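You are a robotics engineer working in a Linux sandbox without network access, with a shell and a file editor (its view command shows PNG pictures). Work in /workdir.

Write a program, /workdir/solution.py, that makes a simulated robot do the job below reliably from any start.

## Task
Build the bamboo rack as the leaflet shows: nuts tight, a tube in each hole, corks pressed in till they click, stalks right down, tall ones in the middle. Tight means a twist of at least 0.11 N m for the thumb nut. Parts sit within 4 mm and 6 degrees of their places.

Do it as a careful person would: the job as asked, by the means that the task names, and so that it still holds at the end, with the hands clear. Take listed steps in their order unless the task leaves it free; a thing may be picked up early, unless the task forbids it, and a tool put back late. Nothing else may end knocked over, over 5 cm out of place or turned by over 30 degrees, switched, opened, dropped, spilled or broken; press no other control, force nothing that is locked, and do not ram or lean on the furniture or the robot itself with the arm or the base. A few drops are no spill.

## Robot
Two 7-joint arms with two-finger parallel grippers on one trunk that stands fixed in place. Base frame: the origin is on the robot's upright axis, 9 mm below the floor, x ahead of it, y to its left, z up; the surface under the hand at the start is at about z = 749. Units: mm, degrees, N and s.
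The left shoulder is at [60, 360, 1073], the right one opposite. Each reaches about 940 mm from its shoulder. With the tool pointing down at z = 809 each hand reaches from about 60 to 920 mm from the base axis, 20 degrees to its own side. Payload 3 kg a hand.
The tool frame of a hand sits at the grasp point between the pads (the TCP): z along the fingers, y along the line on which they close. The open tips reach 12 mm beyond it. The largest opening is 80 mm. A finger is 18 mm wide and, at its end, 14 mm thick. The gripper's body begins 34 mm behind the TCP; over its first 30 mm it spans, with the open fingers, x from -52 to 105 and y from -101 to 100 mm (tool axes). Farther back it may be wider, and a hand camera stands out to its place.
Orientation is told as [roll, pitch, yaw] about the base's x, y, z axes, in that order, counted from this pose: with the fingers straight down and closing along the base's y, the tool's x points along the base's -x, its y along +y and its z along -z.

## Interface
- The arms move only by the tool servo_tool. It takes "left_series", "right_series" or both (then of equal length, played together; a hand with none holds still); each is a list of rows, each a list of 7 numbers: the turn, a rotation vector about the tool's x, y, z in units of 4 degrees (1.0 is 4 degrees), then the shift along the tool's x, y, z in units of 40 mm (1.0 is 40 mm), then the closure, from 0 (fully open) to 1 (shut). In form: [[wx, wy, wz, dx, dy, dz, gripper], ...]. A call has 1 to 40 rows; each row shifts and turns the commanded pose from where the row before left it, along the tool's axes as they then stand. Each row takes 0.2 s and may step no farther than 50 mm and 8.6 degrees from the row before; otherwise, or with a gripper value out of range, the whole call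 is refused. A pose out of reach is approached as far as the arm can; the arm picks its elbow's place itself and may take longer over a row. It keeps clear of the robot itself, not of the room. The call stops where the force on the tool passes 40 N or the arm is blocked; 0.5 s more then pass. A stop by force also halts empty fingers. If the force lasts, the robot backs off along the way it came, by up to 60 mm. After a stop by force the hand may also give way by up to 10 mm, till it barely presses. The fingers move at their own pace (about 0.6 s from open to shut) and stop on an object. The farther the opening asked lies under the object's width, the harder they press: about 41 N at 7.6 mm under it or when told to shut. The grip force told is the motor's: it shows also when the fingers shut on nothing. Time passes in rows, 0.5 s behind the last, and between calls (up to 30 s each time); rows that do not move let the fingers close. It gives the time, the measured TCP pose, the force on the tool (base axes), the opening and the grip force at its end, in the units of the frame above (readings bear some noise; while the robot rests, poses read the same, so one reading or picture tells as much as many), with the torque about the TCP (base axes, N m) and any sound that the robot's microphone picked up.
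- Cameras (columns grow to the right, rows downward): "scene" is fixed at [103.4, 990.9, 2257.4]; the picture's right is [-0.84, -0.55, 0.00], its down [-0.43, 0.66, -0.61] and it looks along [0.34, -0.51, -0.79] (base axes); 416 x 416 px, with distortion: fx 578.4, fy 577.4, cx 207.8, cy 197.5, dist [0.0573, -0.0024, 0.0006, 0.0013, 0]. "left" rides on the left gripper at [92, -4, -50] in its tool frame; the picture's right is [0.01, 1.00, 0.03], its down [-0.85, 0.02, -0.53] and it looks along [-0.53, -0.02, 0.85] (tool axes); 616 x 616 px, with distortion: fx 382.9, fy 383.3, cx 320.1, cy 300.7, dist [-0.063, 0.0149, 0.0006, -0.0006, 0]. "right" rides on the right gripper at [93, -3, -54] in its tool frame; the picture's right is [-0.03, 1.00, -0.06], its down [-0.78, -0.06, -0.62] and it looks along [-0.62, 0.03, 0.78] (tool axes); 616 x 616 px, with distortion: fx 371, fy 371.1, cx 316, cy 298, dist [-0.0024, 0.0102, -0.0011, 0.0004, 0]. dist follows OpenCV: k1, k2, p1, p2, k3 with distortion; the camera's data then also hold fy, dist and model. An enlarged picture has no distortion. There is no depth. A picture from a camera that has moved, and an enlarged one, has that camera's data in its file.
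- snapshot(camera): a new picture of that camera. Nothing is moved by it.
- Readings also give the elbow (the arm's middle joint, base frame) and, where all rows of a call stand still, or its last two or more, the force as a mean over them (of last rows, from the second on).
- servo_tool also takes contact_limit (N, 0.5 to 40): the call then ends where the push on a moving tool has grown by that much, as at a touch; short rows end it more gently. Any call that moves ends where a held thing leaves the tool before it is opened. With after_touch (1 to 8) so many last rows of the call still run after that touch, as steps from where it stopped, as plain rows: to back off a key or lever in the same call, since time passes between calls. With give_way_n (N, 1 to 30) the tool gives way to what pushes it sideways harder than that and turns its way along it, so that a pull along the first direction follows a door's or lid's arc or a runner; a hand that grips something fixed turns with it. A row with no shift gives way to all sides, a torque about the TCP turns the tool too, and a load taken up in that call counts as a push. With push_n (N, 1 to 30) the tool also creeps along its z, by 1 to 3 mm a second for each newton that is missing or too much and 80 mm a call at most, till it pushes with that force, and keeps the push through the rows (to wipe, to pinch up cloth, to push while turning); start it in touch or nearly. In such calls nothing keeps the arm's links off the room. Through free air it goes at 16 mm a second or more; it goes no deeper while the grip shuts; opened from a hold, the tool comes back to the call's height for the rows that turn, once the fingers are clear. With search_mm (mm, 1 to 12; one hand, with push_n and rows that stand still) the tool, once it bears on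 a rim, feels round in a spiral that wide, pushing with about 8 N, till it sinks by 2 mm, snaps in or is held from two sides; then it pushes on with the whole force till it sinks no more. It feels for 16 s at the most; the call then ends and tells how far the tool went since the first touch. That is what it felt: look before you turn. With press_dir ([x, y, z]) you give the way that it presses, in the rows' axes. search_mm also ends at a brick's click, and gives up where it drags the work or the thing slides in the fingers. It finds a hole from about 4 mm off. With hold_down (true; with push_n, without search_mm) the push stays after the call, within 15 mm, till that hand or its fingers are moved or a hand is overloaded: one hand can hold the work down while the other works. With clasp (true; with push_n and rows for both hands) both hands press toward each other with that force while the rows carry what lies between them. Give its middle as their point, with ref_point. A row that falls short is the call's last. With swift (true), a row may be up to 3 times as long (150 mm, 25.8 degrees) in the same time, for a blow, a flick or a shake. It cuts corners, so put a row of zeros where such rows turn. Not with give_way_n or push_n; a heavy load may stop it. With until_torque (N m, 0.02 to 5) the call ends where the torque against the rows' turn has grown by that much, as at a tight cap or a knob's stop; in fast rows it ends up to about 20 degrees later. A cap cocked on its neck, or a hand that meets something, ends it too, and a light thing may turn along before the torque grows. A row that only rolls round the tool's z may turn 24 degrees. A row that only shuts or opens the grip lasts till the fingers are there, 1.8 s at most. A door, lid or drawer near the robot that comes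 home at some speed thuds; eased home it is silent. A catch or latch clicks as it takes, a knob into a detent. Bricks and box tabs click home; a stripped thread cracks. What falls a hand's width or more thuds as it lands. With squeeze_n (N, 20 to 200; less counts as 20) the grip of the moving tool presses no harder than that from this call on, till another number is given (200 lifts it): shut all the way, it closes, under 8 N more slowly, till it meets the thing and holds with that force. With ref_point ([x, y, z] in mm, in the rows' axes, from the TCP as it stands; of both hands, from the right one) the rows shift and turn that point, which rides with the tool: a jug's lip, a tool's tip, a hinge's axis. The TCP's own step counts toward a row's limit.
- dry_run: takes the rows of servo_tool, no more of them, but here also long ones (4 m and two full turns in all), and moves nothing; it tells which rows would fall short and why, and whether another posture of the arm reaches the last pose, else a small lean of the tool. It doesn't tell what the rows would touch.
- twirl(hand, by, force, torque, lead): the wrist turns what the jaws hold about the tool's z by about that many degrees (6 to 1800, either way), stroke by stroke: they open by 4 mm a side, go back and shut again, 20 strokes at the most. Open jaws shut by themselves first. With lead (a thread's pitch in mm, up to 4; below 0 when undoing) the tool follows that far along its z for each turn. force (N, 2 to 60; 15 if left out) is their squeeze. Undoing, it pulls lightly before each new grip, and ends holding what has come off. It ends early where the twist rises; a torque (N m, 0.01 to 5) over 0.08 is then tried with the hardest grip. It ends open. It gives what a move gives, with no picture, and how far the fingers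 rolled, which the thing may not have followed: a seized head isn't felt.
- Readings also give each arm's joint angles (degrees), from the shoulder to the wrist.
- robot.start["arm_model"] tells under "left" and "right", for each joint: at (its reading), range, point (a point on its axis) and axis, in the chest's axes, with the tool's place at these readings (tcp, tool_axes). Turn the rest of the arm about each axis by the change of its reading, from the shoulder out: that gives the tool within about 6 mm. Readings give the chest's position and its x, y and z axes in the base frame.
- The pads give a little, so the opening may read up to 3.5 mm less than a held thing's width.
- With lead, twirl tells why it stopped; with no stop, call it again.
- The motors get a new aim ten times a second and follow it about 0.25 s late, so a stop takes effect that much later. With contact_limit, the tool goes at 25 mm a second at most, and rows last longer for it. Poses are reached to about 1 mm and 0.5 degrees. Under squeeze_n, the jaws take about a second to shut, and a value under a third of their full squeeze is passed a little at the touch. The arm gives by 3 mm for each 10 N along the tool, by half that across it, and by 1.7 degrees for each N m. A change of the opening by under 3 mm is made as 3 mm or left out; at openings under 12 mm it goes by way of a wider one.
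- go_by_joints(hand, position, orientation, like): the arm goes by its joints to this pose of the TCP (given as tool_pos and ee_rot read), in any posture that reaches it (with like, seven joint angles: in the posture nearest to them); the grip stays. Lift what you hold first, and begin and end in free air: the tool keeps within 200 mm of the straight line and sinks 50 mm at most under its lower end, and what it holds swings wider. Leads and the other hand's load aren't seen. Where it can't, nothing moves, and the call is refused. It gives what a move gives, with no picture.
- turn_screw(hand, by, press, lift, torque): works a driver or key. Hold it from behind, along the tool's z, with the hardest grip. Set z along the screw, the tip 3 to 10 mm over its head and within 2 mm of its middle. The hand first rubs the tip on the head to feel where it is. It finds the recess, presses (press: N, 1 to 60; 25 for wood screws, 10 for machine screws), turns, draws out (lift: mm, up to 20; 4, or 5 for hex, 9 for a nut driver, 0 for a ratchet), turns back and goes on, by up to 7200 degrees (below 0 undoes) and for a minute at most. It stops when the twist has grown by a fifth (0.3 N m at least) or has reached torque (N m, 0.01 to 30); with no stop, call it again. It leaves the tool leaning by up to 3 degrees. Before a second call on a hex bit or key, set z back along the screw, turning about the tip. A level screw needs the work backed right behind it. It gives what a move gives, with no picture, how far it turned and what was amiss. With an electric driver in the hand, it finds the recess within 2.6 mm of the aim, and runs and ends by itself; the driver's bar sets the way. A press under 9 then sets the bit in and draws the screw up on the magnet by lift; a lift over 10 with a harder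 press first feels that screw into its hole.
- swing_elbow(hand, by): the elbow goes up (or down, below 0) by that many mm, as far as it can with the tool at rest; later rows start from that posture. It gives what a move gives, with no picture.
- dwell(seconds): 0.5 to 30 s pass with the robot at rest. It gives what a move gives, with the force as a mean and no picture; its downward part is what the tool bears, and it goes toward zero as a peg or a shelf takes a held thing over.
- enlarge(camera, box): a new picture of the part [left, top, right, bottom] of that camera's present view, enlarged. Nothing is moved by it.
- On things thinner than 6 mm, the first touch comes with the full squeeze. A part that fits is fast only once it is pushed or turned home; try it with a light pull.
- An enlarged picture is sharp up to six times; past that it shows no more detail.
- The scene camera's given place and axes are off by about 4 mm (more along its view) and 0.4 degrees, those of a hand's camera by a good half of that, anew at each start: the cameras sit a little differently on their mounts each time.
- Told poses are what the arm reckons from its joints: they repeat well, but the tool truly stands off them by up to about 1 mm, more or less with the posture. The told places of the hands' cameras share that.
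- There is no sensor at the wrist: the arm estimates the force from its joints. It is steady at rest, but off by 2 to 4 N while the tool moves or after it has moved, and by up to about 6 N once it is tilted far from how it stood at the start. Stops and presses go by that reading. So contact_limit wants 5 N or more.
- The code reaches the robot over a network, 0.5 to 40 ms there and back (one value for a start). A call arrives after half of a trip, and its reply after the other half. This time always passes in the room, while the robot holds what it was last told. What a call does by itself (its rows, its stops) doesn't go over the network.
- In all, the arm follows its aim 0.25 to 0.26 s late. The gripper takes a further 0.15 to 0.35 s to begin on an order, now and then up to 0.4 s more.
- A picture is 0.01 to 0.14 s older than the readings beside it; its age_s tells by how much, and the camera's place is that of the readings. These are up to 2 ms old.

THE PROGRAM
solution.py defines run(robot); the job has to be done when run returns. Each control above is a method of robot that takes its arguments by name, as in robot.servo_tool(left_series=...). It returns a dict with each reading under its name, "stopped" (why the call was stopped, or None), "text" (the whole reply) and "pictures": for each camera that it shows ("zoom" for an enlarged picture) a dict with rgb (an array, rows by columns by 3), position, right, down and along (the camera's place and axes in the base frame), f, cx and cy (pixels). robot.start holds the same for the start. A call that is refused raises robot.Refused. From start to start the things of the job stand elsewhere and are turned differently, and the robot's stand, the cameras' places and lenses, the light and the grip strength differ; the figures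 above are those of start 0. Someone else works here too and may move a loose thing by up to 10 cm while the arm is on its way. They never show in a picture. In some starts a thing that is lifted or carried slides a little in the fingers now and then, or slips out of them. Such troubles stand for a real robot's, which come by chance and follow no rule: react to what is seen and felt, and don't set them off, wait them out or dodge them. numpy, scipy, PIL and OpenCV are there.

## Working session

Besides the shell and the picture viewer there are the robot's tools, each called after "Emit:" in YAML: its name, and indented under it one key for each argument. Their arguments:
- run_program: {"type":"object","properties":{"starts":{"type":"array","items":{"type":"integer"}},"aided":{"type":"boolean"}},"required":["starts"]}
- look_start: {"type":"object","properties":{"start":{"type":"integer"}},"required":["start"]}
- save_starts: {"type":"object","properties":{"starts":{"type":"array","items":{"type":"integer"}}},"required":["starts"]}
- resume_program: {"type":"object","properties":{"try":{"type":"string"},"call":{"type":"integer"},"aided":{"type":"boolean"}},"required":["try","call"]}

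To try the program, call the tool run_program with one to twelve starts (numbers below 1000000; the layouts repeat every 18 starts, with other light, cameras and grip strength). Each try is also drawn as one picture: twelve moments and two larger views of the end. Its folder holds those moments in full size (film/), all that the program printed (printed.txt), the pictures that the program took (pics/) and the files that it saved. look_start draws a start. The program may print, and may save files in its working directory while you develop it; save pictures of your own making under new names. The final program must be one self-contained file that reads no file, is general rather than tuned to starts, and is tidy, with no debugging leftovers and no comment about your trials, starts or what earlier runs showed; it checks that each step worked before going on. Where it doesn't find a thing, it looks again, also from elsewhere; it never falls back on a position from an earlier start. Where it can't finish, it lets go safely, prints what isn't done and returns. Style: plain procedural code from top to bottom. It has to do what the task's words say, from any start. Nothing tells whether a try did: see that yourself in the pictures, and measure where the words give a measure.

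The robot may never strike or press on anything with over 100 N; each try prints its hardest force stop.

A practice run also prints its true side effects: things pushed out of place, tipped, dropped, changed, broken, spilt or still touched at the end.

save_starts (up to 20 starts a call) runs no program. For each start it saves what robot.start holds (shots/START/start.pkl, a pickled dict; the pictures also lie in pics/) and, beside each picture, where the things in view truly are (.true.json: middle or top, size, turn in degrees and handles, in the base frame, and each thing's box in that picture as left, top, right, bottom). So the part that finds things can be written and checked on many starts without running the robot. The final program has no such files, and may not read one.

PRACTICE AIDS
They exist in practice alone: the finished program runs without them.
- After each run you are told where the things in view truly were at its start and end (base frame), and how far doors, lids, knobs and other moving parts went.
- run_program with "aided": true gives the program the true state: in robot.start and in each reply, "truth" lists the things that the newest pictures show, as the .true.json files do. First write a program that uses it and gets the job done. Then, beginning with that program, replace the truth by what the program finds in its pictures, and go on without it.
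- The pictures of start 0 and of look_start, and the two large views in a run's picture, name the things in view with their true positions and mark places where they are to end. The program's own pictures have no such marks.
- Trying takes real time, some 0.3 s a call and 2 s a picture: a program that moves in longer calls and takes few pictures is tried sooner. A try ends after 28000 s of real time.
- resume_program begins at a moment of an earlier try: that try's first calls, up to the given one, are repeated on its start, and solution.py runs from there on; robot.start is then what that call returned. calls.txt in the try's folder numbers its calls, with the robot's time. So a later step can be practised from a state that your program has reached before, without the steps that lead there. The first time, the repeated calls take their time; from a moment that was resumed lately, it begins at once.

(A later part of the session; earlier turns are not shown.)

```bash
cd /workdir/dev/src; cat 60_plan.py
```

```text
# ---------------------------------------------------------------- planning

def rack():
    return [now.base] + [thing(kind, now.base.pose @ pose) for (kind, _, _), pose in now.mounted.items()]


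def on_base(x, z):
    return pose_of(now.scale * np.array([x, 0, z]))


def host_of(step):
    return next((other for other in now.mounted if other[0] == HOST.get(step[0]) and other[1] in (0, step[1])), None)


def entry_of(step):
    """The pose of a part whose foot is just meeting the rack."""
    host = host_of(step)
    offset = now.mounted[host] @ inverse(on_base(*host[1:])) if host else np.eye(4)
    return now.base.pose @ offset @ on_base(step[1], ENTRY[step[0]])


def mouths(step):
    """The points at which a part first meets the rack."""
    return to_world(entry_of(step), [[now.scale * x, 0, 0] for x in (RODS if step[0] == "rail" else (0,))])


def all_but(*bodies):
    return [body for body in (*now.scenery, *now.parts, *rack()) if all(body is not other for other in bodies)]


def obstacles(*without):
    return [with_leaves(body) for body in all_but(*without)] + now.rests


def load_of(hand):
    return now.held if now.held and now.held.hand == hand else None


def held_part():
    return thing(now.held.kind, tool(now.held.hand) @ now.held.pose)


def arm_bodies(hand, pose, angles):
    _, _, _, elbow, wrist, _, _ = kinematics(hand, angles[None])[1][0]
    forearm = make_body("hand", pose_of(wrist, turn_onto(UP, unit(elbow - wrist))), [(True, 0, 0, 75, 75, -60, 440)])
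    return [gripper(pose, opening(hand)), forearm]


@cache
def hand_skin():
    """Points on the shut hand, the gap that each needs, and the way in which it moves as the jaws open."""
    solids = gripper(np.eye(4), 0.01).solids
    parts = [(surface(solids[:2], 3.5), 1.0, 0.5), (surface(solids[2:6], 5), 2.0, 0.5), (surface(solids[6:], 12), 7.0, 0)]
    return (np.vstack([points for points, _, _ in parts]), np.concatenate([np.full(len(points), gap) for points, gap, _ in parts]),
            np.vstack([np.sign(points) * Y_AXIS * share for points, _, share in parts]))


def arm_skin(hand, pose, angles, width, load=None):
    """Points on a hand, its forearm and what it holds, and the gap that each needs."""
    points, gaps, opens = hand_skin()
    _, _, _, elbow, wrist, _, _ = kinematics(hand, angles[None])[1][0]
    held = to_world(load.pose, surface(with_leaves(thing(load.kind, load.pose)).solids, 8)) if load else np.zeros((0, 3))
    points = to_world(pose, np.vstack([points + width * opens, held]))
    return np.vstack([points, np.linspace(wrist, elbow, 6)]), np.r_[gaps, np.zeros(len(held)), np.full(6, 80)]


def rooms_from(points, gaps, bodies, enough):
    """By how much the points clear each body, beyond the gaps that they need; at most what is enough."""
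    rooms = np.array(np.broadcast_to(enough, len(bodies)), float)
    if bodies:
        middles = np.array([body.pose[:3, 3] + body.ball[0] * body.pose[:3, 2] for body in bodies])
        radii = np.array([body.ball[1] for body in bodies]) + np.maximum(rooms, 0)
        near = cdist(middles, points) < radii[:, None] + gaps
        for k in np.flatnonzero(near.any(1)):
            rooms[k] = min(rooms[k], (distance_to(bodies[k], points[near[k]]) - gaps[near[k]]).min())
    return rooms


def clearance(points, gaps, bodies, enough):
    return rooms_from(points, gaps, bodies, enough).min(initial=enough)


def grips(kind):
    """The ways to hold a thing: the tool's pose in the thing's frame, the width between the pads, and a cost."""
    def grip(pad_middle, lean, width, cost):
        axes = tool_axes(0, lean, 0)
        return Record(pose=pose_of(pad_middle - PAD_AHEAD * axes[:, 2], axes), lean=lean, width=width, cost=cost)

    def extent(lean):
        return PAD_HALF * (abs(np.cos(np.radians(lean))) + abs(np.sin(np.radians(lean))))

    size, width = now.scale, 2 * thing(kind, np.eye(4)).solids[0][4]
    if kind == "base":
        return [grip([x * size, side * 26.2 * size, POCKET_FLOOR * size + 1.5 + extent(lean)], lean, 29.5 * size, abs(x) / 10 + abs(lean) / 4)
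                for x, side, lean in product(HOLES, (-1, 1), (0, -10, 10))]
    if kind == "rail":
        return [grip([x, 0, 4.2], lean, width, abs(x) / 12 + abs(lean) / 10) for x, lean in product(span(50, 12.5), (0, -12, 12))]
    ways = []
    for lean in (*span(90, 15), -110, 110, -135, 135):
        if kind in ("nut", "cork"):
            heights = [extent(lean) + (2.5 if kind == "nut" else 9.5) if abs(lean) <= 90 else length_of(kind) - extent(lean) - 1.5]
        else:
            heights = size * np.array(GRIP_HEIGHTS[kind])
        shallow = extent(lean) - min(width / 2 - 1.2, 5)
        for (rank, height), out in product(enumerate(heights), (0, shallow / 2, shallow) if abs(lean) >= 45 else (0,)):
            way = grip([np.sign(lean) * out, 0, height], lean, width, rank + out / 5 + abs(lean) / (12 if kind in PROUD else 90) + 0.7 * (lean % 90 > 0))
            points, gaps, _ = hand_skin()
            if distance_to(with_leaves(thing(kind, np.eye(4))), to_world(way.pose, points[gaps > 2])).min() > 2:
                ways.append(way)
    return ways


def same_poses(body):
    """The poses in which a body would look just as it does."""
    if body.kind in ("base", "rail"):
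        return np.array([body.pose @ pose_of(0, turn(UP, spin)) for spin in ((0,) if body.kind == "base" else (0, 180))])
    pose = body.pose @ pose_of(0, turn(UP, heading(body.pose[2 if tilt(body.pose) > 5 else 0, :3])))
    ends = [pose, pose @ pose_of(UP * length_of("sleeve"), turn(Y_AXIS, 180))] if body.kind == "sleeve" else [pose]
    return np.array([end @ pose_of(0, turn(UP, spin)) for end in ends for spin in range(0, 360, 10)])


def crowding(hand, pose, angles, width, bodies):
    """The cost of working with open jaws at a pose, coming along the tool and leaving upward; and how far to open."""
    mats = [body for body in bodies if body.kind == "mat"]
    bodies = [body for body in bodies if body.kind != "mat"]
    weights = np.array([0.02 if body.kind == "base" else 0.1 for body in bodies])
    best = np.inf, 0
    for play, cost in ((14, 0), (9, 0.7), (5, 2.5)):
        points, gaps = arm_skin(hand, pose, angles, width + play)
        heights = points[:, 2] - gaps + 0.8 - now.table
        low = points[heights < MAT * now.scale] * [1, 1, 0] + UP * (now.table + 3)
        beside = min([distance_to(mat, low).min(initial=6) for mat in mats], default=6)
        if cost < best[0] and heights.min() > 0 and beside > 0.3 and width + play < 80:
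            rooms = np.full(len(bodies), 8.0)
            for back, up in SWEEP:
                if rooms.min() > 0:
                    rooms = rooms_from(points - back * pose[:3, 2] + up * UP, gaps, bodies, rooms)
            if rooms.min() > 0:
                best = min(best, (cost + weights @ (8 - rooms) ** 2 + 0.15 * (6 - beside) ** 2, width + play))
    return best


def stances(hand, body, ways):
    """For each way to hold a body: the tool's poses all round it, with the arm's posture and its cost.

    A thing that lies may also be taken askew, as it swings into line when the jaws close.
    After setbacks the costs are shuffled a little, so that other ways get their turn.
    """
    found = []
    for swing in (0, -20, 20, -40, 40) if getattr(body, "may_swing", False) else (0,):
        poses = same_poses(body)[None] @ np.array([way.pose for way in ways])[:, None]
        poses[..., :3, :3] = turn(UP, swing) @ poses[..., :3, :3]
        angles, costs = (values.reshape(*poses.shape[:2], -1) for values in postures(hand, poses))
        costs = (costs[..., 0] + abs(angles[..., 6]) / 120 + abs(angles[..., 4]) / 150 + 6 * abs(poses[..., 2, 1])
                 + 3 * np.maximum(0, SIDE[hand] * poses[..., 1, 2])
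                 + np.linalg.norm(body.pose[:3, 3] - shoulder(hand)) / 100 + abs(swing) / 5 + getattr(body, "cost", 0))
        costs += now.chance.random((len(ways), 1)) * min(1.5 * now.setbacks, 8)
        slant = np.radians(abs(swing))
        found += [Record(hand=hand, body=body, way=way, poses=poses[k], angles=angles[k], costs=costs[k], best=None,
                         width=way.width / np.cos(slant) + 25 * np.tan(slant))
                  for k, way in enumerate(ways) if np.isfinite(costs[k]).any()]
    return found


def gateway(body, pose):
    """From where the tool comes to its pose at a body: from above at a place that is to be filled, else from behind."""
    return shifted(pose, UP * body.hover) if hasattr(body, "hover") else backed(pose, APPROACH)


def easiest(stance, around):
    """The easiest of a stance's poses among the bodies around it."""
    if stance.best is None:
        stance.best = Record(cost=np.inf)
        for k in np.argsort(stance.costs):
            if stance.costs[k] < stance.best.cost - 0.5:
                cost, width = crowding(stance.hand, stance.poses[k], stance.angles[k], stance.width, around)
                better = stance.costs[k] + cost < stance.best.cost
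                if better and np.isfinite(postures(stance.hand, gateway(stance.body, stance.poses[k]))[1][0]):
                    stance.best = Record(cost=stance.costs[k] + cost, pose=stance.poses[k], width=width, body=stance.body)
    return stance.best


def plan_transfer(parts, targets, ways, gone=(), dearest=60, onward=None):
    """The easiest way to take one of the parts to one of the targets in one grip, or None.

    onward gives the further cost of getting on from a target.
    """
    options, best = [], None
    for hand in HANDS:
        picks = [stance for part in parts for stance in stances(hand, part, ways)]
        if len(targets) > 6:
            picks = [pick for pick in picks if easiest(pick, obstacles(pick.body, *gone)).cost < dearest]
        usable = [way for way in ways if any(pick.way is way for pick in picks)]
        puts = [stance for target in targets if usable for stance in stances(hand, target, usable)]
        options += [(pick.way.cost + pick.costs.min() + put.costs.min(), pick, put)
                    for pick, put in product(picks, puts) if pick.way is put.way]
    for least, pick, put in sorted(options, key=lambda option: option[0]):
        limit, around = dearest - getattr(put.body, "onward", 0), [pick.body, *gone]
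        if least > limit - 0.5:
            continue
        cost = pick.way.cost + easiest(pick, obstacles(*around)).cost
        if cost + put.costs.min() < limit and cost + easiest(put, obstacles(*around)).cost < limit:
            if onward and not hasattr(put.body, "onward"):
                put.body.onward = onward(put.body)
            cost += put.best.cost + getattr(put.body, "onward", 0)
            if cost < dearest:
                dearest, best = cost, Record(hand=pick.hand, grip=pick.way, pick=pick.best, put=put.best, cost=cost)
    return best


def floor_room(points, *without):
    """How far places lie from everything that stands on the table, from the mats' rims and from the table's edge."""
    places = points.reshape(-1, 3) * [1, 1, 0]
    room = to_local(now.table_edge, places)[:, 0] + 10
    for body in obstacles(*without):
        if body.kind == "mat":
            rim = (abs(to_local(body.pose, places)[:, :2]) - body.solids[0][3:5]).max(1)
            room = np.minimum(room, 5 * abs(rim) - 60)
        else:
            room = np.minimum(room, distance_to(body, places + UP * (now.table + 15)))
    return room.reshape(points.shape[:-1])


def free_spots(part):
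    """The part, upright and lying as far as it can rest like that, at free places that suit one arm or both."""
    places = grid(np.arange(440, 800, 20), now.middle + span(400, 20), [0])
    left, right = (np.maximum(0, abs(np.hypot(*(places - shoulder(hand)).T[:2]) - 600) - 60) / 30 for hand in HANDS)
    skin, spots = surface(with_leaves(part).solids, 40) - UP * length_of(part.kind) / 2, []
    for lean in (87,) if part.kind in STEM else (0,) if part.kind == "rail" else (0, 90):
        for yaw in range(0, 360, 30) if lean or part.kind == "rail" else (0,):
            axes = turn(UP, yaw) @ turn(Y_AXIS, lean)
            room = floor_room(places[:, None] + skin @ axes.T, part).min(1)
            costs = np.where(room > 15, np.maximum(0, 60 - room) / 10 + lean / 15, np.inf)
            for k in {(costs + strain).argmin() for strain in (left + right, left + right / 10, right + left / 10)}:
                foot = places[k] - axes[:, 2] * [1, 1, 0] * length_of(part.kind) / 2
                spot = pose_of(foot + UP * (support_at(places[k]) + (lean > 0) * part.solids[0][3]), axes)
                spots.append(Record(**vars(thing(part.kind, spot)), cost=costs[k] + (left[k] + right[k]) / 3, hover=25))
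    return [spot for spot in spots if np.isfinite(spot.cost)]


def rack_strain(pose):
    """How badly the base would stand for the arms; infinite if neither can turn a nut on one of its rods."""
    rods = to_world(pose, [[x * now.scale, 0, 0] for x in RODS])
    left, right = (np.linalg.norm((rods - shoulder(hand))[:, :2], axis=1) for hand in HANDS)
    farthest = np.minimum(left, right).max()
    strain = np.clip((right.max() - 745) / 12, 0, 4) + np.clip((left.max() - 780) / 20, 0, 4) + max(0, farthest - 745) / 12
    brink = max(0, 100 - to_local(now.table_edge, rods)[:, 0].min()) / 30
    return strain + brink if farthest < 775 else np.inf


def plan_base():
    """The way to slide the base to where the arms reach all of it, or None if it is best left where it is."""
    start, skin, options = now.base.pose, surface(now.base.solids[:1], 12), []
    for x, y, yaw in grid(np.arange(-240, 20, 15), span(150, 15), span(90, 10)):
        step = np.array([x, y, 0, 0, 0, np.radians(yaw)])
        options.append((rack_strain(advanced(start, step)) + 1.5 + hypot(x, y) / 80 + abs(yaw) / 50, step))
    around, targets = [body for body in obstacles(now.base) if all(body.kind != kind for kind, _, _ in now.mounted)], []
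    for cost, step in sorted(options, key=lambda option: option[0]):
        if cost >= rack_strain(start) or len(targets) == 6:
            break
        swept = np.vstack([to_world(advanced(start, share * step), skin) for share in np.linspace(0, 1, 9)[1:]])
        gaps = np.repeat(np.linspace(2, 14, 8), len(skin))
        if to_local(now.table_edge, swept)[:, 0].min() > 0 and clearance(swept, gaps, around, 0) >= 0:
            swept = [body for x in RODS for body in in_twirl((advanced(start, step) @ on_base(x, 0))[:3, 3])]
            targets.append(Record(**vars(thing("base", advanced(start, step))), cost=cost + 3 * len(swept)))
    return plan_transfer([now.base], targets, grips("base"))


def plan_mounting(parts, seats, gone=()):
    """The easiest way to take one of the parts straight to one of the seats, or None."""
    best = None
    for kind in dict.fromkeys(seat.kind for seat in seats):
        ways = [way for way in grips(kind) if abs(way.lean) <= 90]
        of_kind = ([body for body in bodies if body.kind == kind] for bodies in (parts, seats))
        best = plan_transfer(*of_kind, ways, gone, best.cost if best else 60) or best
    return best


def plan_relay(parts, seats, gone=()):
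    """The way to set one of the parts down where it can be taken better, or None."""
    def onward(spot):
        plan = plan_mounting([spot], seats, [part, *gone])
        if plan:
            return max(0, plan.cost - 26) / 2
        return 15 if tilt(spot.pose) > 5 and plan_transfer([spot], upright, ways, [part, *gone]) else np.inf

    for part in parts:
        spots, ways = free_spots(part), grips(part.kind)
        upright = [spot for spot in spots if tilt(spot.pose) < 5]
        if plan := plan_transfer([part], spots, ways, gone, 100, onward if seats else None):
            return plan
    return None


def plan_step(seats):
    """What to do next toward filling the seats: mount a part, set one down elsewhere first, or clear the way to one."""
    parts = [part for part in now.parts if any(part.kind == seat.kind for seat in seats)]
    swept = [body for seat in seats if seat.kind == "nut" for body in in_twirl(seat.pose[:3, 3]) if body.kind in STEM]
    if swept and (plan := plan_relay(swept, [])):
        return plan
    for askew in (False, True):
        for part in parts:
            part.may_swing = askew and part.kind in GRIP_HEIGHTS and abs(tilt(part.pose) - 90) < 20
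        chosen = [part for part in parts if part.may_swing == askew]
        plan = plan_mounting(chosen, seats) or plan_relay(chosen, seats)
        if plan:
            return plan
    for part, other in sorted(product(parts, now.parts), key=lambda pair: distance_to(pair[0], axis_points(pair[1])).min()):
        if other is not part and distance_to(part, axis_points(other)).min() < 130:
            plan = (plan_mounting([part], seats, [other]) or plan_relay([part], seats, [other])) and plan_relay([other], [])
            if plan:
                return plan
    raise Setback(f"no {seats[0].kind} can be taken")


def open_seats():
    """The parts of the leaflet's present step that are still to be mounted, each in its place, from left to right."""
    steps = [step for step in STEPS if step not in now.mounted]
    seats = [Record(**vars(thing(kind, now.base.pose @ on_base(x, z + PROUD.get(kind, 0)))), step=(kind, x, z))
             for kind, x, z in steps if z == steps[0][2]]
    seats.sort(key=lambda seat: -seat.pose[1, 3])
    for rank, seat in enumerate(seats):
        seat.cost, seat.hover = 4 * rank, entry_of(seat.step)[2, 3] - seat.pose[2, 3] + HOVER
    return seats


def ladder(hand, pose, angles, heights):
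    """Poses above a pose at each of the heights, drawn in where the arm needs that, and their postures."""
    inward = unit((shoulder(hand) - pose[:3, 3]) * [1, 1, 0])
    rises, slants = np.maximum(0, heights - pose[2, 3]), np.linspace(0, 0.4, 6)
    poses = np.array([shifted(pose, rise * UP + slant * max(0, rise - 60) * inward) for rise, slant in product(rises, slants)])
    angles, awkward = solve(hand, poses, angles)
    chosen = (np.minimum(awkward, 20).reshape(len(rises), -1) + 4 * slants).argmin(1) + len(slants) * np.arange(len(rises))
    return list(zip(poses[chosen], angles[chosen]))


def arc(hand, start, end):
    """Poses and postures, a row apart, as the joints turn from one pose and posture to another without the tool sagging."""
    shares = np.linspace(0, 1, 121)[:, None]
    angles = start[1] + shares * (end[1] - start[1])
    poses = kinematics(hand, angles)[0]
    misfits = difference(poses[0], start[0]) * (1 - shares) + difference(poses[-1], end[0]) * shares
    poses[:, 2, 3] = np.maximum(poses[:, 2, 3], np.linspace(poses[0, 2, 3], poses[-1, 2, 3], len(poses)))
    steps = np.diff(poses, axis=0)
    effort = np.maximum(np.linalg.norm(steps[:, :3, 3], axis=1), 212 * np.linalg.norm(steps[:, :3, :3], axis=(1, 2)))
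    marks = np.linspace(0, effort.sum(), int(effort.sum() / 36) + 1, endpoint=False)
    knots = np.r_[np.searchsorted(np.r_[0, effort.cumsum()], marks), len(steps)]
    angles = solve(hand, poses[knots], angles[knots])[0]
    return list(zip(map(advanced, kinematics(hand, angles)[0], misfits[knots]), angles))


def route(hand, goal, width):
    """Poses and postures on the lowest way to a goal that keeps well clear of everything: up and across, then down."""
    start, load = tool(hand), load_of(hand)
    (posture,), (awkward,) = postures(hand, goal)
    if np.isinf(awkward):
        raise Setback("a place is out of reach")
    around = obstacles() + [make_body("table", pose_of(UP * now.table), [(False, 0, 0, 2000, 2000, -100, 0)])]
    lowest = min(start[2, 3], goal[2, 3])
    heights = np.arange(lowest, max(lowest + 1, now.table + 480), 25)
    up, down = ladder(hand, start, joints(hand), heights), ladder(hand, goal, posture, heights)
    tried = []
    for level in range(len(heights)):
        across = arc(hand, up[level], down[level])
        margins = [min(22, 14 * k, 14 * (len(across) - 1 - k)) for k in range(len(across))]
        lack = max([margin - clearance(*arm_skin(hand, pose, angles, width, load), around, margin)
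                    for (pose, angles), margin in zip(across, margins) if margin], default=0)
        tried.append((lack, level, across))
        if lack <= 0:
            break
    lack, level, across = min(tried)
    note("route", lack, level, len(across)) if lack > 0 else None
    climb, descent = ([rung for rung in rungs[1:level + 1] if rung[0][2, 3] > end[2, 3]] for rungs, end in ((up, start), (down, goal)))
    return climb + across[1:], descent[-2::-1] + [(goal, posture)]


def plan_put(targets):
    """The easiest way to bring the held part to one of the targets as it lies in the fingers, or None."""
    grip = Record(pose=inverse(now.held.pose), width=now.held.width + 2)
    puts = [easiest(stance, obstacles()) for target in targets if target.kind == now.held.kind
            for stance in stances(now.held.hand, target, [grip])]
    return min([put for put in puts if put.cost < np.inf], key=lambda put: put.cost, default=None)


def in_twirl(rod):
    """The things that a hand would sweep as it twirls a nut on the rod."""
    disc = make_body("hand", pose_of([*rod[:2], now.table]), [(True, 0, 0, 130, 130, 115, 400)])
    return [body for body in (*now.scenery, *now.parts) if body.kind in ("leaflet", *STEM)
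            and distance_to(disc, to_world(body.pose, surface(with_leaves(body).solids, 15))).min() < 0]


def view_pose(hand, point, azimuth, elevation, distance):
    """The tool's pose from which its camera looks at a point."""
    direction = turn(UP, azimuth) @ turn(Y_AXIS, elevation)[:, 0]
    axes = tool_axes(0, elevation - 60, azimuth)
    return pose_of(point - distance * direction - axes @ now.camera[hand][:3, 3], axes)


def drawn_in(hand, pose):
    """The nearest pose toward the shoulder that the arm reaches with ease."""
    inward = unit((shoulder(hand) - pose[:3, 3]) * [1, 1, 0])
    poses = [shifted(pose, way * inward) for way in range(0, 400, 10)]
    return poses[np.argmin(np.maximum(postures(hand, poses)[1], 1) + np.arange(len(poses)) / 20)]
```

```bash
cd /workdir/dev/src; cat 70_moves.py
```

```text
# ---------------------------------------------------------------- moving and looking

def rest_pose(hand):
    """Where a hand waits: aside, or over its half of the table if it holds something."""
    if load_of(hand):
        return drawn_in(hand, pose_of([680, now.base.pose[1, 3] + 340 * SIDE[hand], now.table + 370], tool_axes()))
    return pose_of([380, SIDE[hand] * 520, 1150], tool_axes())


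def passes(hand, way):
    """Whether a way keeps clear of the other arm."""
    other = OTHER[hand]
    bodies = arm_bodies(other, tool(other), joints(other)) + ([with_leaves(held_part())] if load_of(other) else [])
    margin = clearance(*arm_skin(hand, tool(hand), joints(hand), 80, load_of(hand)), bodies, 45) - 8
    return all(clearance(*arm_skin(hand, pose, angles, 80, load_of(hand)), bodies, margin) >= margin for pose, angles in way)


def retire(hand):
    if miss(hand, rest_pose(hand)) > 20:
        travel(hand, rest_pose(hand))


def straighten(hand, pose, posture):
    """Puts an arm that has drifted out of its posture back into it, high over a pose."""
    height = np.array([now.table + 380])
    follow(hand, [ladder(hand, tool(hand), joints(hand), height)[0][0]])
    high, posture = ladder(hand, pose, posture, height)[0]
    with suppress(now.robot.Refused):
        call("go_by_joints", hand=hand, position=high[:3, 3].tolist(), orientation=orientation_of(high), like=posture.tolist())


def travel(hand, goal, width=None, make_room=True):
    """Takes a hand through free air to a pose; the other arm makes room first."""
    over, down = route(hand, goal, max(opening(hand), width or 0))
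    if make_room and not passes(hand, over + down):
        travel(OTHER[hand], rest_pose(OTHER[hand]), make_room=False)
    follow(hand, [pose for pose, _ in over], pace=20 if load_of(hand) else 44, rest=0)
    check_hold(hand)
    if miss(hand, over[-1][0]) > 15 or abs(joints(hand) - over[-1][1]).max() > 45:
        note("drifted", miss(hand, over[-1][0]), joints(hand), over[-1][1])
        straighten(hand, *over[-1])
        down = sum(route(hand, goal, max(opening(hand), width or 0)), [])
    follow(hand, [pose for pose, _ in down], width, rest=max(1, 4 - len(down)))
    check_hold(hand)
    if miss(hand, goal) > 5:
        raise Setback("the arm fell short")


def check_hold(hand):
    """Raises a setback if what the hand held has left it."""
    if load_of(hand) and opening(hand) < now.held.width - 5:
        kind, now.held, now.unsure = now.held.kind, None, True
        raise Setback(f"the {kind} slipped out")


def look(hand, point=None, radius=0):
    """A view from a hand's camera; with a point, enlarged to that many mm around it."""
    hands = [gripper(tool(h), opening(h)) for h in HANDS]
    if point is None:
        return make_view(now.robot.snapshot(camera=hand)["pictures"][hand], hand, hands)
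    lens = camera_at(hand, tool(hand))
    half = np.clip(radius / pixel_size(lens, point), lens.size / 12, lens.size / 2 - 1)
    middle = np.clip(project(lens, point), half, lens.size - half)
    box = np.r_[middle - half, middle + half].astype(int).tolist()
    return make_view(now.robot.enlarge(camera=hand, box=box)["pictures"]["zoom"], hand, hands)


def camera_at(hand, pose):
    return placed(now.lens[hand], pose @ now.camera[hand] @ now.camera_error[hand])


def look_from(hand, point, azimuth, elevation, distance):
    pose = drawn_in(hand, view_pose(hand, np.array(point, float), azimuth, elevation, distance))
    travel(hand, shifted(pose, UP * max(0, now.table + 290 - pose[2, 3])), 80)
    return look(hand)


def find_base():
    """Looks over the table until the base shows; gives its rough place and the views taken."""
    views = []
    for aside, hand in product((0, 250, -250), HANDS):
        aim = np.array([710, 80 + aside + 60 * SIDE[hand], now.table])
        views.append(look_from(hand, aim, -35 * SIDE[hand], 55, 520))
        found = [board for view in views[-2:] for board in find_boards("base", [view], aim, (250, 400), [now.table], True)]
        if hand == HANDS[-1] and found and best_of(found)[0].score > 0.6:
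            return best_of(found)[0], views
    raise Setback("the base is nowhere to be seen")


def mat_middle(hand):
    return np.array([740, now.middle + 290 * SIDE[hand], now.table])


def overview():
    """Views of the table from many sides, taken by the free hands."""
    views = []
    for hand in HANDS[::-1]:
        if not load_of(hand):
            retire(OTHER[hand])
            views += [look_from(hand, mat_middle(hand) + SIDE[hand] * aside * Y_AXIS, SIDE[hand] * azimuth, elevation, distance)
                      for aside, azimuth, elevation, distance in SURVEY]
    return views


def survey():
    """Looks at the whole table, calibrates the cameras on it and finds everything."""
    now.base, views = find_base()
    now.middle = now.base.pose[1, 3]
    views += overview()
    points = calibrate(views)
    now.scale = now.base.scale
    base, shifts = thing("base", now.base.pose), grid(span(24, 2), span(24, 2), span(30, 2))
    base = placed(base, shifted(base.pose, shifts[scores([base], views, shifts, spacing=8.0).argmax()]))
    now.base = refined(base, views, 4, (0, 0, 3), spacing=4.0, resize=True)
    if now.base.score < 0.5:
        raise Setback("the base is not where it seemed to be")
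    now.table = now.base.pose[2, 3]
    centre, reach = np.array([780, now.base.pose[1, 3], now.table]), (300, 640)
    now.parts = [rail for rail in find_boards("rail", views, centre, reach, [now.table + 17.5], True)[:1] if rail.score > 0.6]
    now.scale = now.parts[0].scale if now.parts else now.scale
    now.base = refined(thing("base", now.base.pose), views, 1, (0, 0, 1), spacing=4.0)
    now.table_edge = find_table_edge(views, now.base.pose[:3, 3])
    now.scenery = find_leaflet(points, views)
    for holder, hand in (("tube holder", "left"), ("stalk holder", "right")):
        mat = find_mat(holder, views, mat_middle(hand))
        now.scenery += mat
        now.rests += [thing("rests", body.pose) for body in mat[:holder == "tube holder"]]
    for kind in ("short stalk", "tube", "cork", "sleeve", "nut"):
        find_missing(kind, views, centre, reach)
    note("survey", now.scale, now.table, [(body.kind, body.pose, body.score) for body in all_but()])
    show("survey", views[3:7:3] + views[9:13:3], all_but())


def missing(kind):
    """How many parts of a kind are unaccounted for; both kinds of stalk count together."""
    kinds = STEM if kind in STEM else (kind,)
    known = [part.kind for part in now.parts] + [name for name, _, _ in now.mounted]
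    return sum(step[0] in kinds for step in STEPS) - sum(name in kinds for name in known)


def find_missing(kind, views, centre, reach):
    if missing(kind) > 0 and kind == "rail":
        heights = now.table + np.array([17.5, 0, 8, 22, 13])
        now.parts += [rail for rail in find_boards(kind, views, centre, reach, heights)[:1] if rail.score > 0.55]
    elif missing(kind) > 0:
        now.parts += (find_long if kind in HOLDER else find_small)(kind, views, centre, reach, all_but(), missing(kind))
    sort_stalks(views)


def sighted(body, views, others=None, reach=8.0):
    """A resting body, found again near where it was."""
    others, middle = others or all_but(body), pose_of(middle_of(body))
    shifts = grid(span(reach, 0.7), span(reach, 0.7), [0])
    yaws = span(4, 1.0) if body.kind in ("base", "rail") or tilt(body.pose) > 20 else [0]
    turned = [placed(body, middle @ pose_of(0, turn(UP, yaw)) @ inverse(middle) @ body.pose) for yaw in yaws]
    match = np.array([scores([one], views, shifts, others, 3.0) for one in turned]) - 0.002 * np.linalg.norm(shifts, axis=1)
    yaw, shift = np.unravel_index(match.argmax(), match.shape)
    body = placed(body, shifted(turned[yaw].pose, shifts[shift]))
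    body = fit([[body]], [(middle, (2, 2, 0.3), (0, 0, 2))], views, (1.5, 0.8, 0.5, 0.3), others)[0][0]
    body.score = scores([body], views, others=others)[0]
    return body


def true_up(view, others, sideways):
    """Turns a view a little so that it shows the rack at the right height, and with sideways also at the right place."""
    shifts = grid(span(5, 0.5), span(7, 0.5), [0])
    for _ in range(2):
        points = shown_edges(view, rack(), 2.5, others)[0]
        match = scores(rack(), [view], shifts @ view.pose[:3, :3].T, others, 2.5) - 0.025 * np.linalg.norm(shifts, axis=1)
        if len(points) > 20:
            right, down, _ = shifts[match.argmax()] / to_local(view.pose, points)[:, 2].mean()
            view.pose = view.pose @ advanced(np.eye(4), np.array([0, 0, 0, down, -right * sideways, 0]))
            note("trued", shifts[match.argmax()][:2], float(match.max())) if abs(shifts[match.argmax()]).max() > 1 else None


def register(views, others=()):
    """Finds the rack roughly in the working hand's view and the watching hand's, whose aim may be a little off."""
    shifts, start = grid(span(6, 0.5), span(6, 0.5), [0]), now.base
    match = scores(rack(), views[:1], shifts, others)
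    plain = match.max() > 0.55 and len(shown_edges(views[0], rack(), 2.0, others)[0]) > 200
    if plain:
        now.base = placed(start, shifted(start.pose, shifts[match.argmax()]))
    for view in views[1:]:
        true_up(view, others, plain)
    if not plain:
        now.base = placed(start, shifted(start.pose, shifts[scores(rack(), views, shifts, others).argmax()]))
    note("registered", plain, float(match.max()), difference(start.pose, now.base.pose)[:2])
    return views


def find_rack(views):
    """Finds the rack again, also if it has been moved."""
    base = sighted(now.base, views)
    if base.score < 0.5:
        kind, height = ("rail", RAIL_FOOT) if ("rail", 0, RAIL_FOOT) in now.mounted else ("base", 0)
        for board in find_boards(kind, views, now.base.pose[:3, 3], (250, 250), [now.table + height * now.scale])[:1]:
            yaw = heading(board.pose[:3, 0] * np.sign(board.pose[:3, 0] @ now.base.pose[:3, 0]))
            now.base = thing("base", pose_of([*board.pose[:2, 3], now.table], turn(UP, yaw))) if board.score > 0.35 else now.base
        base = sighted(now.base, views)
    note("rack", base.score, base.pose)
    if base.score < 0.4:
        raise Setback("the rack is nowhere to be seen")
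    now.base = base


def seen_at(step, views):
    """The part of a step as the views show it in its place or above that, with how far it rises above it."""
    others = [now.base] + [body for other, body in zip(now.mounted, rack()[1:]) if other != step]
    depth = ENTRY[step[0]] - step[2]
    part = thing(step[0], entry_of(step) @ on_base(0, -depth))
    shifts = grid(span(3, 0.75), span(3, 0.75), np.r_[np.arange(-2, 9, 0.5), np.arange(9, depth + 2)])
    match = scores([part], views, shifts, others) - np.minimum(0.003 * np.linalg.norm(shifts, axis=1), 0.05)
    seen = placed(part, shifted(part.pose, shifts[match.argmax()]))
    seen = refined(seen, views, 1, 1, others, reaches=(1.2, 0.8, 0.5, 0.3))
    seen.rise = seen.pose[2, 3] - part.pose[2, 3] if seen.score > 0.35 else np.inf
    note("in place", step, seen.score, difference(part.pose, seen.pose) * [1, 1, 1, 57, 57, 57])
    show("check", views[:3], [seen] + others)
    return seen


def judge(step, views):
    """Counts the part of a step as mounted, or as loose if it is stuck above its place; tells whether it shows at all."""
    seen = seen_at(step, views)
    if seen.rise < 3 + PROUD.get(step[0], 0) and tilt(seen.pose) < (1 if step[0] == "rail" else 5):
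        now.mounted[step] = inverse(now.base.pose) @ entry_of(step) @ on_base(0, step[2] - ENTRY[step[0]])
        fast = step[0] not in PROUD or (step[0] == "cork" and now.clicked)
        now.unfastened = None if fast else step
    elif seen.rise < np.inf:
        now.parts.append(seen)
    return seen.rise < np.inf


def take_stock():
    """Looks at the table anew and brings what is known of the rack and the loose parts up to date."""
    views = overview()
    find_rack(views)
    if not now.held:
        now.parts = [seen for seen in [sighted(part, views, reach=3.0) for part in now.parts] if seen.score > 0.42]
        for seat in open_seats():
            if missing(seat.kind) > 0:
                judge(seat.step, views)
        for kind in ("rail", "short stalk", "tube", "cork", "sleeve", "nut"):
            find_missing(kind, views, np.array([740, now.middle, now.table]), (340, 640))
    note("stock", [(body.kind, body.pose, body.score) for body in now.parts])
    show("stock", views[1::3], all_but())
    now.unsure = False


def watch(hand, spots, work, eye):
    """Puts a hand where its camera sees some spots from another side than an eye does.

    The other hand is to work there in the given poses.
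    """
    other, point = OTHER[hand], spots.mean(0)
    worker = [body for pose, angles in zip(work, solve(other, np.array(work), joints(other))[0])
              for body in arm_bodies(other, pose, angles)]
    marks = np.vstack([spots - 10 * UP, spots + 8 * UP])
    opaque = [body for body in obstacles() if body.kind in (*STEM, "cork") and distance_to(body, spots).min() > 5]
    poses = [tool(hand)] + [view_pose(hand, point, *place) for place in product(range(0, 360, 15), (20, 32), (340, 420, 520))]
    angles, costs = postures(hand, poses)
    for k in np.flatnonzero(np.isfinite(costs)):
        lens = camera_at(hand, poses[k])
        toward = point - lens.pose[:3, 3]
        unseen = abs(project(lens, marks) / lens.size - 0.5).max(1) > 0.42
        unseen |= hidden(marks, lens.pose[:3, 3], opaque + [worker[0], gripper(poses[k], 80)])
        costs[k] += (24 * unseen.mean() + 10 * (unit(toward * [1, 1, 0]) @ unit(point - eye)) ** 2
                     + np.linalg.norm(toward) / 150 + (k > 0) * (1.5 + abs(angles[k] - joints(hand)).max() / 100))
    for k in np.argsort(costs)[:np.isfinite(costs).sum()]:
        skin = arm_skin(hand, poses[k], angles[k], 80)
        if clearance(*skin, obstacles(), 30) >= 30 and clearance(*skin, worker, 55) >= 55:
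            if k == 0 or passes(hand, sum(route(hand, poses[k], 80), [])):
                note("watch", hand, k, costs[k], poses[k])
                return travel(hand, poses[k], 80) if k else None
    retire(hand)
```

```bash
cd /workdir/dev/src; cat 80_steps.py
```

```text
# ---------------------------------------------------------------- the job

def lower(hand, goal, limit):
    """Lowers the tool to a pose, slowly at first and at last, until it is there or meets something."""
    depth = max(tool(hand)[2, 3] - goal[2, 3], 0)
    heights = np.unique(np.clip(np.r_[0:6:2, 6:depth - 12:5, depth - np.arange(2, 13, 2)], 0, depth))
    if not follow(hand, [shifted(goal, UP * height) for height in heights[::-1]], contact_limit=limit):
        now.aim[hand] = at_height(goal, tool(hand)[2, 3])


def pick_up(plan):
    """Looks at the part once more from close by, takes it and lifts it clear."""
    hand, part = plan.hand, plan.pick.body
    travel(hand, gateway(part, plan.pick.pose), plan.pick.width)
    view = look(hand)
    seen, now.unsure = sighted(part, [view]), True
    note("sighted", part.kind, seen.score, difference(part.pose, seen.pose))
    show("pick", [view], [seen])
    if seen.score < 0.36:
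        now.parts, now.vain = [other for other in now.parts if other is not part], now.vain + [middle_of(part)]
        raise Setback(f"the {part.kind} is not where it was")
    grasp = seen.pose @ inverse(part.pose) @ plan.pick.pose
    follow(hand, [backed(grasp, 35)], pace=15, rest=0)
    if not follow(hand, [backed(grasp, way) for way in (6, 4, 2, 0)], pace=5, contact_limit=8):
        note("touched", miss(hand, grasp))
        if miss(hand, grasp) > 4:
            raise Setback(f"something is in the way of the {part.kind}")
        follow(hand, [shifted(grasp, UP)], pace=5)
    set_jaws(hand, 0, squeeze_n=20 if part.kind in STEM else 200)
    if not -4.5 < opening(hand) - plan.grip.width < 2:
        set_jaws(hand, plan.pick.width)
        raise Setback(f"the jaws missed the {part.kind}")
    now.held = Record(hand=hand, kind=part.kind, width=opening(hand), tries=0, pose=inverse(tool(hand)) @ grasp @ inverse(plan.grip.pose))
    now.held.pose[1, 3] = inverse(plan.grip.pose)[1, 3]
    now.parts, now.unsure = [other for other in now.parts if other is not part], False
    if part.kind != "base":
        lift(hand, plan.pick.width)


def lift(hand, width):
    """Lifts a part that has just been taken; puts it back if the jaws tell that it has slid."""
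    start = tool(hand)
    follow(hand, [shifted(start, UP * way) for way in (5, 15, 30, 48)])
    check_hold(hand)
    if opening(hand) < now.held.width - 0.8:
        kind, now.unsure = now.held.kind, True
        lower(hand, start, 6)
        release(hand, width)
        raise Setback(f"the {kind} slid in the fingers")


def release(hand, width):
    set_jaws(hand, width)
    now.held = None
    follow(hand, [backed(tool(hand), APPROACH)], pace=20)


def slide_base(plan):
    """Pinches the base between a hole and its edge and slides it to where the arms reach all of it."""
    pick_up(plan)
    follow(plan.hand, [shifted(plan.put.pose, UP)], pace=12)
    pose = held_part().pose
    now.base = thing("base", pose_of([*pose[:2, 3], now.table], turn(UP, heading(pose[:3, 0]))))
    release(plan.hand, plan.put.width)
    seen = sighted(now.base, [look(plan.hand)])
    note("slid", seen.score, difference(now.base.pose, seen.pose) * [1, 1, 1, 57, 57, 57])
    now.base, now.unsure = (seen, False) if seen.score > 0.6 else (now.base, True)


def set_down(put):
    hand = now.held.hand
    travel(hand, gateway(put.body, put.pose))
    lower(hand, shifted(put.pose, -UP * 0.5), 6)
    now.parts.append(thing(now.held.kind, put.body.pose))
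    release(hand, put.width)


def put_aside():
    """Sets the held part down at a free place, as gently as the way it lies in the fingers allows."""
    spots = free_spots(held_part())
    for drop in (0, 4, 8, 16, 32):
        if put := plan_put([placed(spot, shifted(spot.pose, UP * drop)) for spot in spots]):
            now.unsure = True
            return set_down(put)
    raise Setback(f"there is no place for the {now.held.kind}")


def search_hold(views):
    """Finds roughly how the held part lies in the fingers."""
    hand, part, group = tool(now.held.hand), held_part(), rack()
    shifts = grid(span(8, 0.7), [0], span(10, 0.7)) @ hand[:3, :3].T
    angles = span(12, 1.5) if part.kind not in PROUD else span(30 * (now.held.tries > 1), 3)
    swings = [thing(part.kind, hand @ pose_of(0, turn(Y_AXIS, angle)) @ now.held.pose) for angle in angles]
    match = np.array([scores([body], views, shifts, group) for body in swings])
    match -= 0.004 * (np.linalg.norm(shifts, axis=1) + np.minimum(abs(angles), 12)[:, None])
    swing, shift = np.unravel_index(match.argmax(), match.shape)
    now.held.pose = inverse(hand) @ shifted(swings[swing].pose, shifts[shift])


def measure_hold(views, step):
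    """Fits the held part, the rack and the part that is to take it in to the views, and notes where they are."""
    hand, host = tool(now.held.hand), host_of(step)
    in_fingers = (hand, (1.5, 0.7, 1.5), (0.5, 0.5 if step[0] in PROUD else 2, 0.5))
    on_table = (now.base.pose, (2, 2, 0.7), (0, 0, 0.5))
    (part,), others = fit([[held_part()], rack()], [in_fingers, on_table], views, (1.5, 0.8))
    base, rack_score = others[0], scores(others, views, others=[part])[0]
    taker = others.pop(list(now.mounted).index(host) + 1 if host else 0)
    loose = taker.kind in ("tube", "cork")
    if loose:
        taker, shifts = placed(taker, base.pose @ on_base(*host[1:])), grid(span(3, 0.5), span(3, 0.5), [0])
        taker.pose = shifted(taker.pose, shifts[scores([taker], views, shifts, [part, *others], 1.5).argmax()])
    play = (entry_of(step), (1, 1, 0.3), (1.0 * loose, 1.0 * loose, 0))
    (part,), (taker,) = fit([[part], [taker]], [in_fingers, play], views, (1.2, 0.8, 0.5, 0.3), others, 1.5)
    part.score = scores([part], views, others=[taker, *others])[0]
    note("measured", part.score, difference(now.held.pose, inverse(hand) @ part.pose) * [1, 1, 1, 57, 57, 57], "rack", rack_score, difference(now.base.pose, base.pose)[[0, 1, 2, 5]] * [1, 1, 1, 57], "host", scores([taker], views, others=[part, *others])[0], (to_world(taker.pose, UP * length_of(taker.kind)) - to_world(base.pose @ on_base(*host[1:]), UP * length_of(taker.kind))) if host else "")
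    show("align", views, [part, taker, *others])
    if rack_score < 0.3:
        now.unsure = True
        raise Setback("the rack is not where it was")
    now.held.pose, now.base = inverse(hand) @ part.pose, base if host else taker
    if host:
        now.mounted[host] = inverse(base.pose) @ taker.pose
    return part.score


def side_views(step, work):
    """Views of the held part over its seat. The free hand looks from two sides if the holding one cannot see the seat."""
    hand, spots, length = now.held.hand, mouths(step), length_of(step[0])
    views = [look(hand)]
    in_the_way = views[0].hands + [with_leaves(held_part())] * (step[0] != "tube")
    shown = look_up(views[0].free, project(views[0], spots)) * ~hidden(spots, views[0].pose[:3, 3], in_the_way)
    for _ in range(1 if shown.all() and now.held.tries == 1 else 2):
        watch(OTHER[hand], spots, [tool(hand), *work], views[-1].pose[:3, 3])
        views += [look(OTHER[hand], spot + UP * length / 8, 42 + length / 6) for spot in spots]
    return register(views, [held_part()])


def line_up(step, work):
    """Brings the held part upright and exactly over its seat; gives the tool's pose at which its foot meets the rack."""
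    hand, kind = now.held.hand, step[0]
    for _ in range(3):
        views = side_views(step, work)
        search_hold(views)
        clear = measure_hold(views, step) > 0.27
        part, entry = held_part().pose, entry_of(step)
        if kind == "rail":
            entry = entry @ pose_of(0, turn(UP, 0 if entry[:3, 0] @ part[:3, 0] > 0 else 180))
        else:
            entry[:3, :3] = turn_onto(part[:3, 2], UP) @ part[:3, :3]
        error, goal = difference(part, entry), entry @ inverse(now.held.pose)
        note("error", error * [1, 1, 1, 57, 57, 57])
        near = clear and np.hypot(*error[:2]) < 5 and np.degrees(np.linalg.norm(error[3:])) < 2.5
        follow(hand, [shifted(goal, UP * HOVER / (1 + near))], pace=10)
        check_hold(hand)
        if near:
            return goal
    raise Setback(f"the {kind} would not line up")


def wiggle(hand, home, reach):
    """Presses a part that has caught on a rim lightly down and circles it, wider and wider, to let it slip in."""
    pressing = at_height(home, tool(hand)[2, 3] - 1.7)
    spiral = [reach * min(1, angle / 720) * turn(UP, angle)[:, 0] for angle in range(0, 1000, 45)]
    follow(hand, [shifted(pressing, aside) for aside in (*spiral, 0)], pace=10, rest=0)


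def dip_in(hand, goal):
    """Dips one side of a cork into its tube, draws it to the wall in a zigzag and rights it, so that it finds the middle."""
    around, paths = obstacles() + arm_bodies(OTHER[hand], tool(OTHER[hand]), joints(OTHER[hand])), []
    for azimuth in range(0, 360, 30):
        low_side, across, _ = turn(UP, azimuth).T
        edge = (goal @ now.held.pose)[:3, 3] + held_part().solids[1][3] * low_side
        path = [pose_of(edge + out * low_side + aside * across - depth * UP, turn(across, lean)) @ shifted(goal, -edge)
                for lean, out, aside, depth in DIP]
        (angles,), (awkward,) = solve(hand, path[0][None], joints(hand))
        room = clearance(*arm_skin(hand, shifted(path[0], UP * 5), angles, opening(hand)), around, 8)
        if room > 0 and awkward < np.inf:
            paths.append((awkward - room + 5 * path[0][2, 2] + 3 * now.chance.random() * (now.held.tries > 1), path))
    if paths:
        path = min(paths, key=lambda option: option[0])[1]
        all(follow(hand, leg, pace=10, contact_limit=14) for leg in (path[:1], path[1:2], path[2:3], path[3:]))
    else:
        lower(hand, shifted(goal, -UP * DIP[-1][3]), 9)


def slide_in(hand, home, depth):
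    """Lowers a part into its seat and wiggles it where it catches, except for a stalk that has missed its cork."""
    for reach in (1.2, 1.6, 2.0, None):
        lower(hand, shifted(home, -UP * 1.2), 9)
        short = tool(hand)[2, 3] - home[2, 3]
        if short < 2.7 or not reach or opening(hand) < now.held.width - 5 or (now.held.kind in STEM and short > depth - 6):
            return
        note("inserted", difference(home, tool(hand)))
        wiggle(hand, home, reach)


def mount(put):
    """Takes the held part to its seat, puts it in and sees that it is there."""
    hand, step = now.held.hand, put.body.step
    kind, depth = step[0], put.body.hover - HOVER
    now.held.tries += 1
    travel(hand, gateway(put.body, put.pose))
    goal, now.clicked = line_up(step, [put.pose, backed(put.pose, APPROACH)]), False
    if kind == "cork":
        dip_in(hand, goal)
    else:
        slide_in(hand, shifted(goal, -UP * depth), depth)
    short = tool(hand)[2, 3] - goal[2, 3] + depth
    note("inserted", difference(shifted(goal, -UP * depth), tool(hand)))
    if short > (20 if kind in GRIP_HEIGHTS else 2.7) and opening(hand) > now.held.width - 5:
        follow(hand, [shifted(tool(hand), UP * 5), shifted(goal, UP * max(HOVER, short - depth + 5))], pace=6)
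        now.held.tries += TRIES * (short > depth + 3)
        raise Setback(f"the {kind} would not go in")
    if kind == "cork":
        click_in(hand)
    release(hand, put.width)
    now.unsure = not judge(step, close_ups(hand, step))


def close_ups(hand, step):
    """Views of a step's place from the hand over it and from the watching one."""
    kind, middle = step[0], middle_of(thing(step[0], now.base.pose @ on_base(*step[1:])))
    return register([look(hand), look(OTHER[hand], middle, 150 if kind == "rail" else 35 + length_of(kind) / 2)])


def inspect(hand, step):
    """Where a mounted part stands and how far it rises above its place; it no longer counts as mounted if it has gone."""
    seen = seen_at(step, close_ups(hand, step))
    if seen.rise > PROUD[step[0]] + 4:
        del now.mounted[step]
        now.unfastened, now.unsure = None, True
        raise Setback(f"a {step[0]} has left its place")
    return seen


def click_in(hand):
    """Presses on a cork harder and harder until it clicks or the fingers slide down it, then eases off."""
    start = tool(hand)
    for _ in range(14):
        if not now.clicked and now.read[hand + "_contact_force"][2] < 31 and miss(hand, start) < 7:
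            follow(hand, [shifted(now.aim[hand], -2 * UP)], pace=1.5, rest=0)
    follow(hand, [at_height(now.aim[hand], tool(hand)[2, 3] - 0.5)], pace=4)


def go_over(step, height, width):
    """Brings the handier tool, pointing down, over a mounted part, for work that high above its foot; gives the hand."""
    part = thing(step[0], pose_of((now.base.pose @ now.mounted[step] @ on_base(0, PROUD[step[0]]))[:3, 3]))
    grip = Record(pose=pose_of(UP * height, tool_axes()), width=width)
    around = [body for body in obstacles() if np.linalg.norm(body.pose[:3, 3] - part.pose[:3, 3]) > 10]
    ways = [(easiest(stance, around), hand) for hand in HANDS for stance in stances(hand, part, [grip])]
    ways = [(way.cost + miss(hand, way.pose) / 100, hand, way.pose) for way, hand in ways if way.cost < np.inf]
    if not ways:
        now.unsure = True
        raise Setback(f"a {step[0]} is out of reach")
    _, hand, pose = min(ways)
    travel(hand, backed(pose, 22), width and width + 10)
    work = [pose @ pose_of(0, turn(UP, spin)) for spin in (range(0, 360, 45) if step[0] == "nut" else (0,))]
    watch(OTHER[hand], part.pose[None, :3, 3], work, camera_at(hand, tool(hand)).pose[:3, 3])
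    return hand


def upright_over(hand, part, height):
    """The tool's pose, turned as it is and pointing straight down, at a height above a part's foot."""
    return pose_of(part.pose[:3, 3] + UP * height, tool_axes(yaw=now.read[hand + "_ee_rot"][2]))


def press_cork(step):
    """Presses a cork in with the shut fingertips until it clicks."""
    height = length_of("cork") + 12
    hand, now.clicked = go_over(step, height, 0), False
    touch = upright_over(hand, inspect(hand, step), height)
    lower(hand, backed(touch, -2), 8)
    click_in(hand)
    follow(hand, [backed(touch, 30)], pace=15)
    if not now.clicked and inspect(hand, step).rise > 1.4:
        raise Setback("a cork would not click")


def track_rack(hand, step):
    """Takes a hand off a nut and finds the rack again; gives the angle by which the rack has turned along with the nut."""
    set_jaws(hand, 34)
    follow(hand, [backed(tool(hand), 24)], pace=12)
    views, start = [look(hand), look(OTHER[hand])], now.base.pose
    guesses = [start @ on_base(step[1], 0) @ pose_of(0, turn(UP, -angle)) @ on_base(-step[1], 0) for angle in (0, 7, 14)]
    base = best_of([sighted(thing("base", guess), views, all_but(now.base), 12) for guess in guesses])[0]
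    note("tracked", base.score, difference(start, base.pose)[[0, 1, 5]] * [1, 1, 57])
    if base.score < 0.45:
        now.unsure = True
        raise Setback("the rack has moved")
    now.base = base
    return -np.degrees(difference(start, base.pose)[5])


def wrench(hand):
    """Turns a seated nut on a little with the hardest grip; gives the twist, which is what falls away as the jaws open."""
    set_jaws(hand, 0, squeeze_n=200)
    follow(hand, [now.aim[hand] @ pose_of(0, turn(UP, angle)) for angle in (2.5, 5, 7.5)])
    loaded = now.read[hand + "_wrist_torque"][2]
    set_jaws(hand, 30)
    note("twist", float(loaded - now.read[hand + "_wrist_torque"][2]))
    return loaded - now.read[hand + "_wrist_torque"][2]


def tighten(step):
    """Twirls a nut down its rod with a light grip, then wrenches it until it is felt to be tight twice, or very clearly."""
    grip = next(way for way in grips("nut") if way.lean == 0)
    hand, seated, felt = go_over(step, grip.pose[2, 3], grip.width), 0, 0
    for _ in range(14):
        nut = inspect(hand, step)
        follow(hand, [backed(upright_over(hand, nut, grip.pose[2, 3]), way) for way in (15, 0)], pace=5, contact_limit=9)
        if seated and nut.rise < 2.5:
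            for _ in range(3):
                twist = wrench(hand) if felt < 2 else 0
                felt += (twist > TWIST) + (twist > 1.6 * TWIST)
            seated = seated - 1 if twist > TWIST / 5 else 0
            if felt + (track_rack(hand, step) > 2.5) >= 2:
                return
            continue
        if seated and nut.rise > 4:
            call("twirl", hand=hand, by=-120, torque=0.08)
        seated = 3 if call("twirl", hand=hand, by=1800, lead=PITCH, torque=0.08)["stopped"] else 0
        track_rack(hand, step)
    raise Setback("a nut would not go tight")


def advance():
    """Does the next thing that the job needs."""
    seats = open_seats()
    checkpoint([seat.step for seat in seats])
    if not now.scenery:
        survey()
    elif now.unsure:
        take_stock()
    elif now.unfastened:
        (tighten if now.unfastened[0] == "nut" else press_cork)(now.unfastened)
        now.unfastened = None
    elif now.held:
        put = now.held.tries < TRIES and plan_put(seats)
        mount(put) if put else put_aside()
    elif not now.mounted and (plan := plan_base()):
        slide_base(plan)
    else:
        now.unsure = True
        plan = plan_step(seats)
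        now.unsure = False
        note("plan", plan.pick.body.kind, plan.hand, "lean", plan.grip.lean, plan.grip.pose[:3, 3], "pick", plan.pick.pose, plan.pick.width, plan.pick.cost, "put", plan.put.pose, plan.put.width, plan.put.cost, hasattr(plan.put.body, "step"))
        pick_up(plan)
        (mount if hasattr(plan.put.body, "step") else set_down)(plan.put)


def undone():
    """What the job still lacks, and how often."""
    lacking = [f"{step[0]} not in its place" for step in STEPS if step not in now.mounted]
    return Counter(lacking + ([f"{now.unfastened[0]} not fast"] if now.unfastened else []))


def build():
    """Works until the job is done or no longer gets on; then lets go and takes the hands away."""
    fruitless, fewest = 0, len(STEPS)
    while undone() and fruitless < PATIENCE:
        try:
            advance()
        except (Setback, now.robot.Refused) as setback:
            print("Trying again:", setback)
            note("SETBACK", setback)
            now.setbacks += 1
        fruitless += 1
        if sum(undone().values()) < fewest:
            fruitless, now.setbacks, fewest = 0, 0, sum(undone().values())
    with suppress(Setback, now.robot.Refused):
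        if now.held:
            put_aside()
    for hand in HANDS:
        with suppress(Setback, now.robot.Refused):
            retire(hand)
    lacking = "; ".join(f"{count} x {what}" for what, count in undone().items())
    print(f"Not done: {lacking}" if lacking else "The rack is built.")


def run(robot):
    start = robot.start
    vars(now).update(robot=robot, read=dict(start), arms=start["arm_model"], closure=dict.fromkeys(HANDS, 0.0),
                     chest=pose_of(start["chest position"], np.transpose(start["chest axes"])), scale=1.0, table=745.0,
                     camera_error=dict.fromkeys(HANDS, np.eye(4)), scenery=[], rests=[], parts=[], vain=[], mounted={},
                     held=None, unfastened=None, unsure=False, clicked=False, setbacks=0, chance=np.random.default_rng(0))
    now.base = thing("base", pose_of([700, 0, now.table]))
    now.aim = {hand: tool(hand) for hand in HANDS}
    now.lens = {hand: make_view(start["pictures"][hand], hand, []) for hand in HANDS}
    now.camera = {hand: inverse(tool(hand)) @ now.lens[hand].pose for hand in HANDS}
    build()
```

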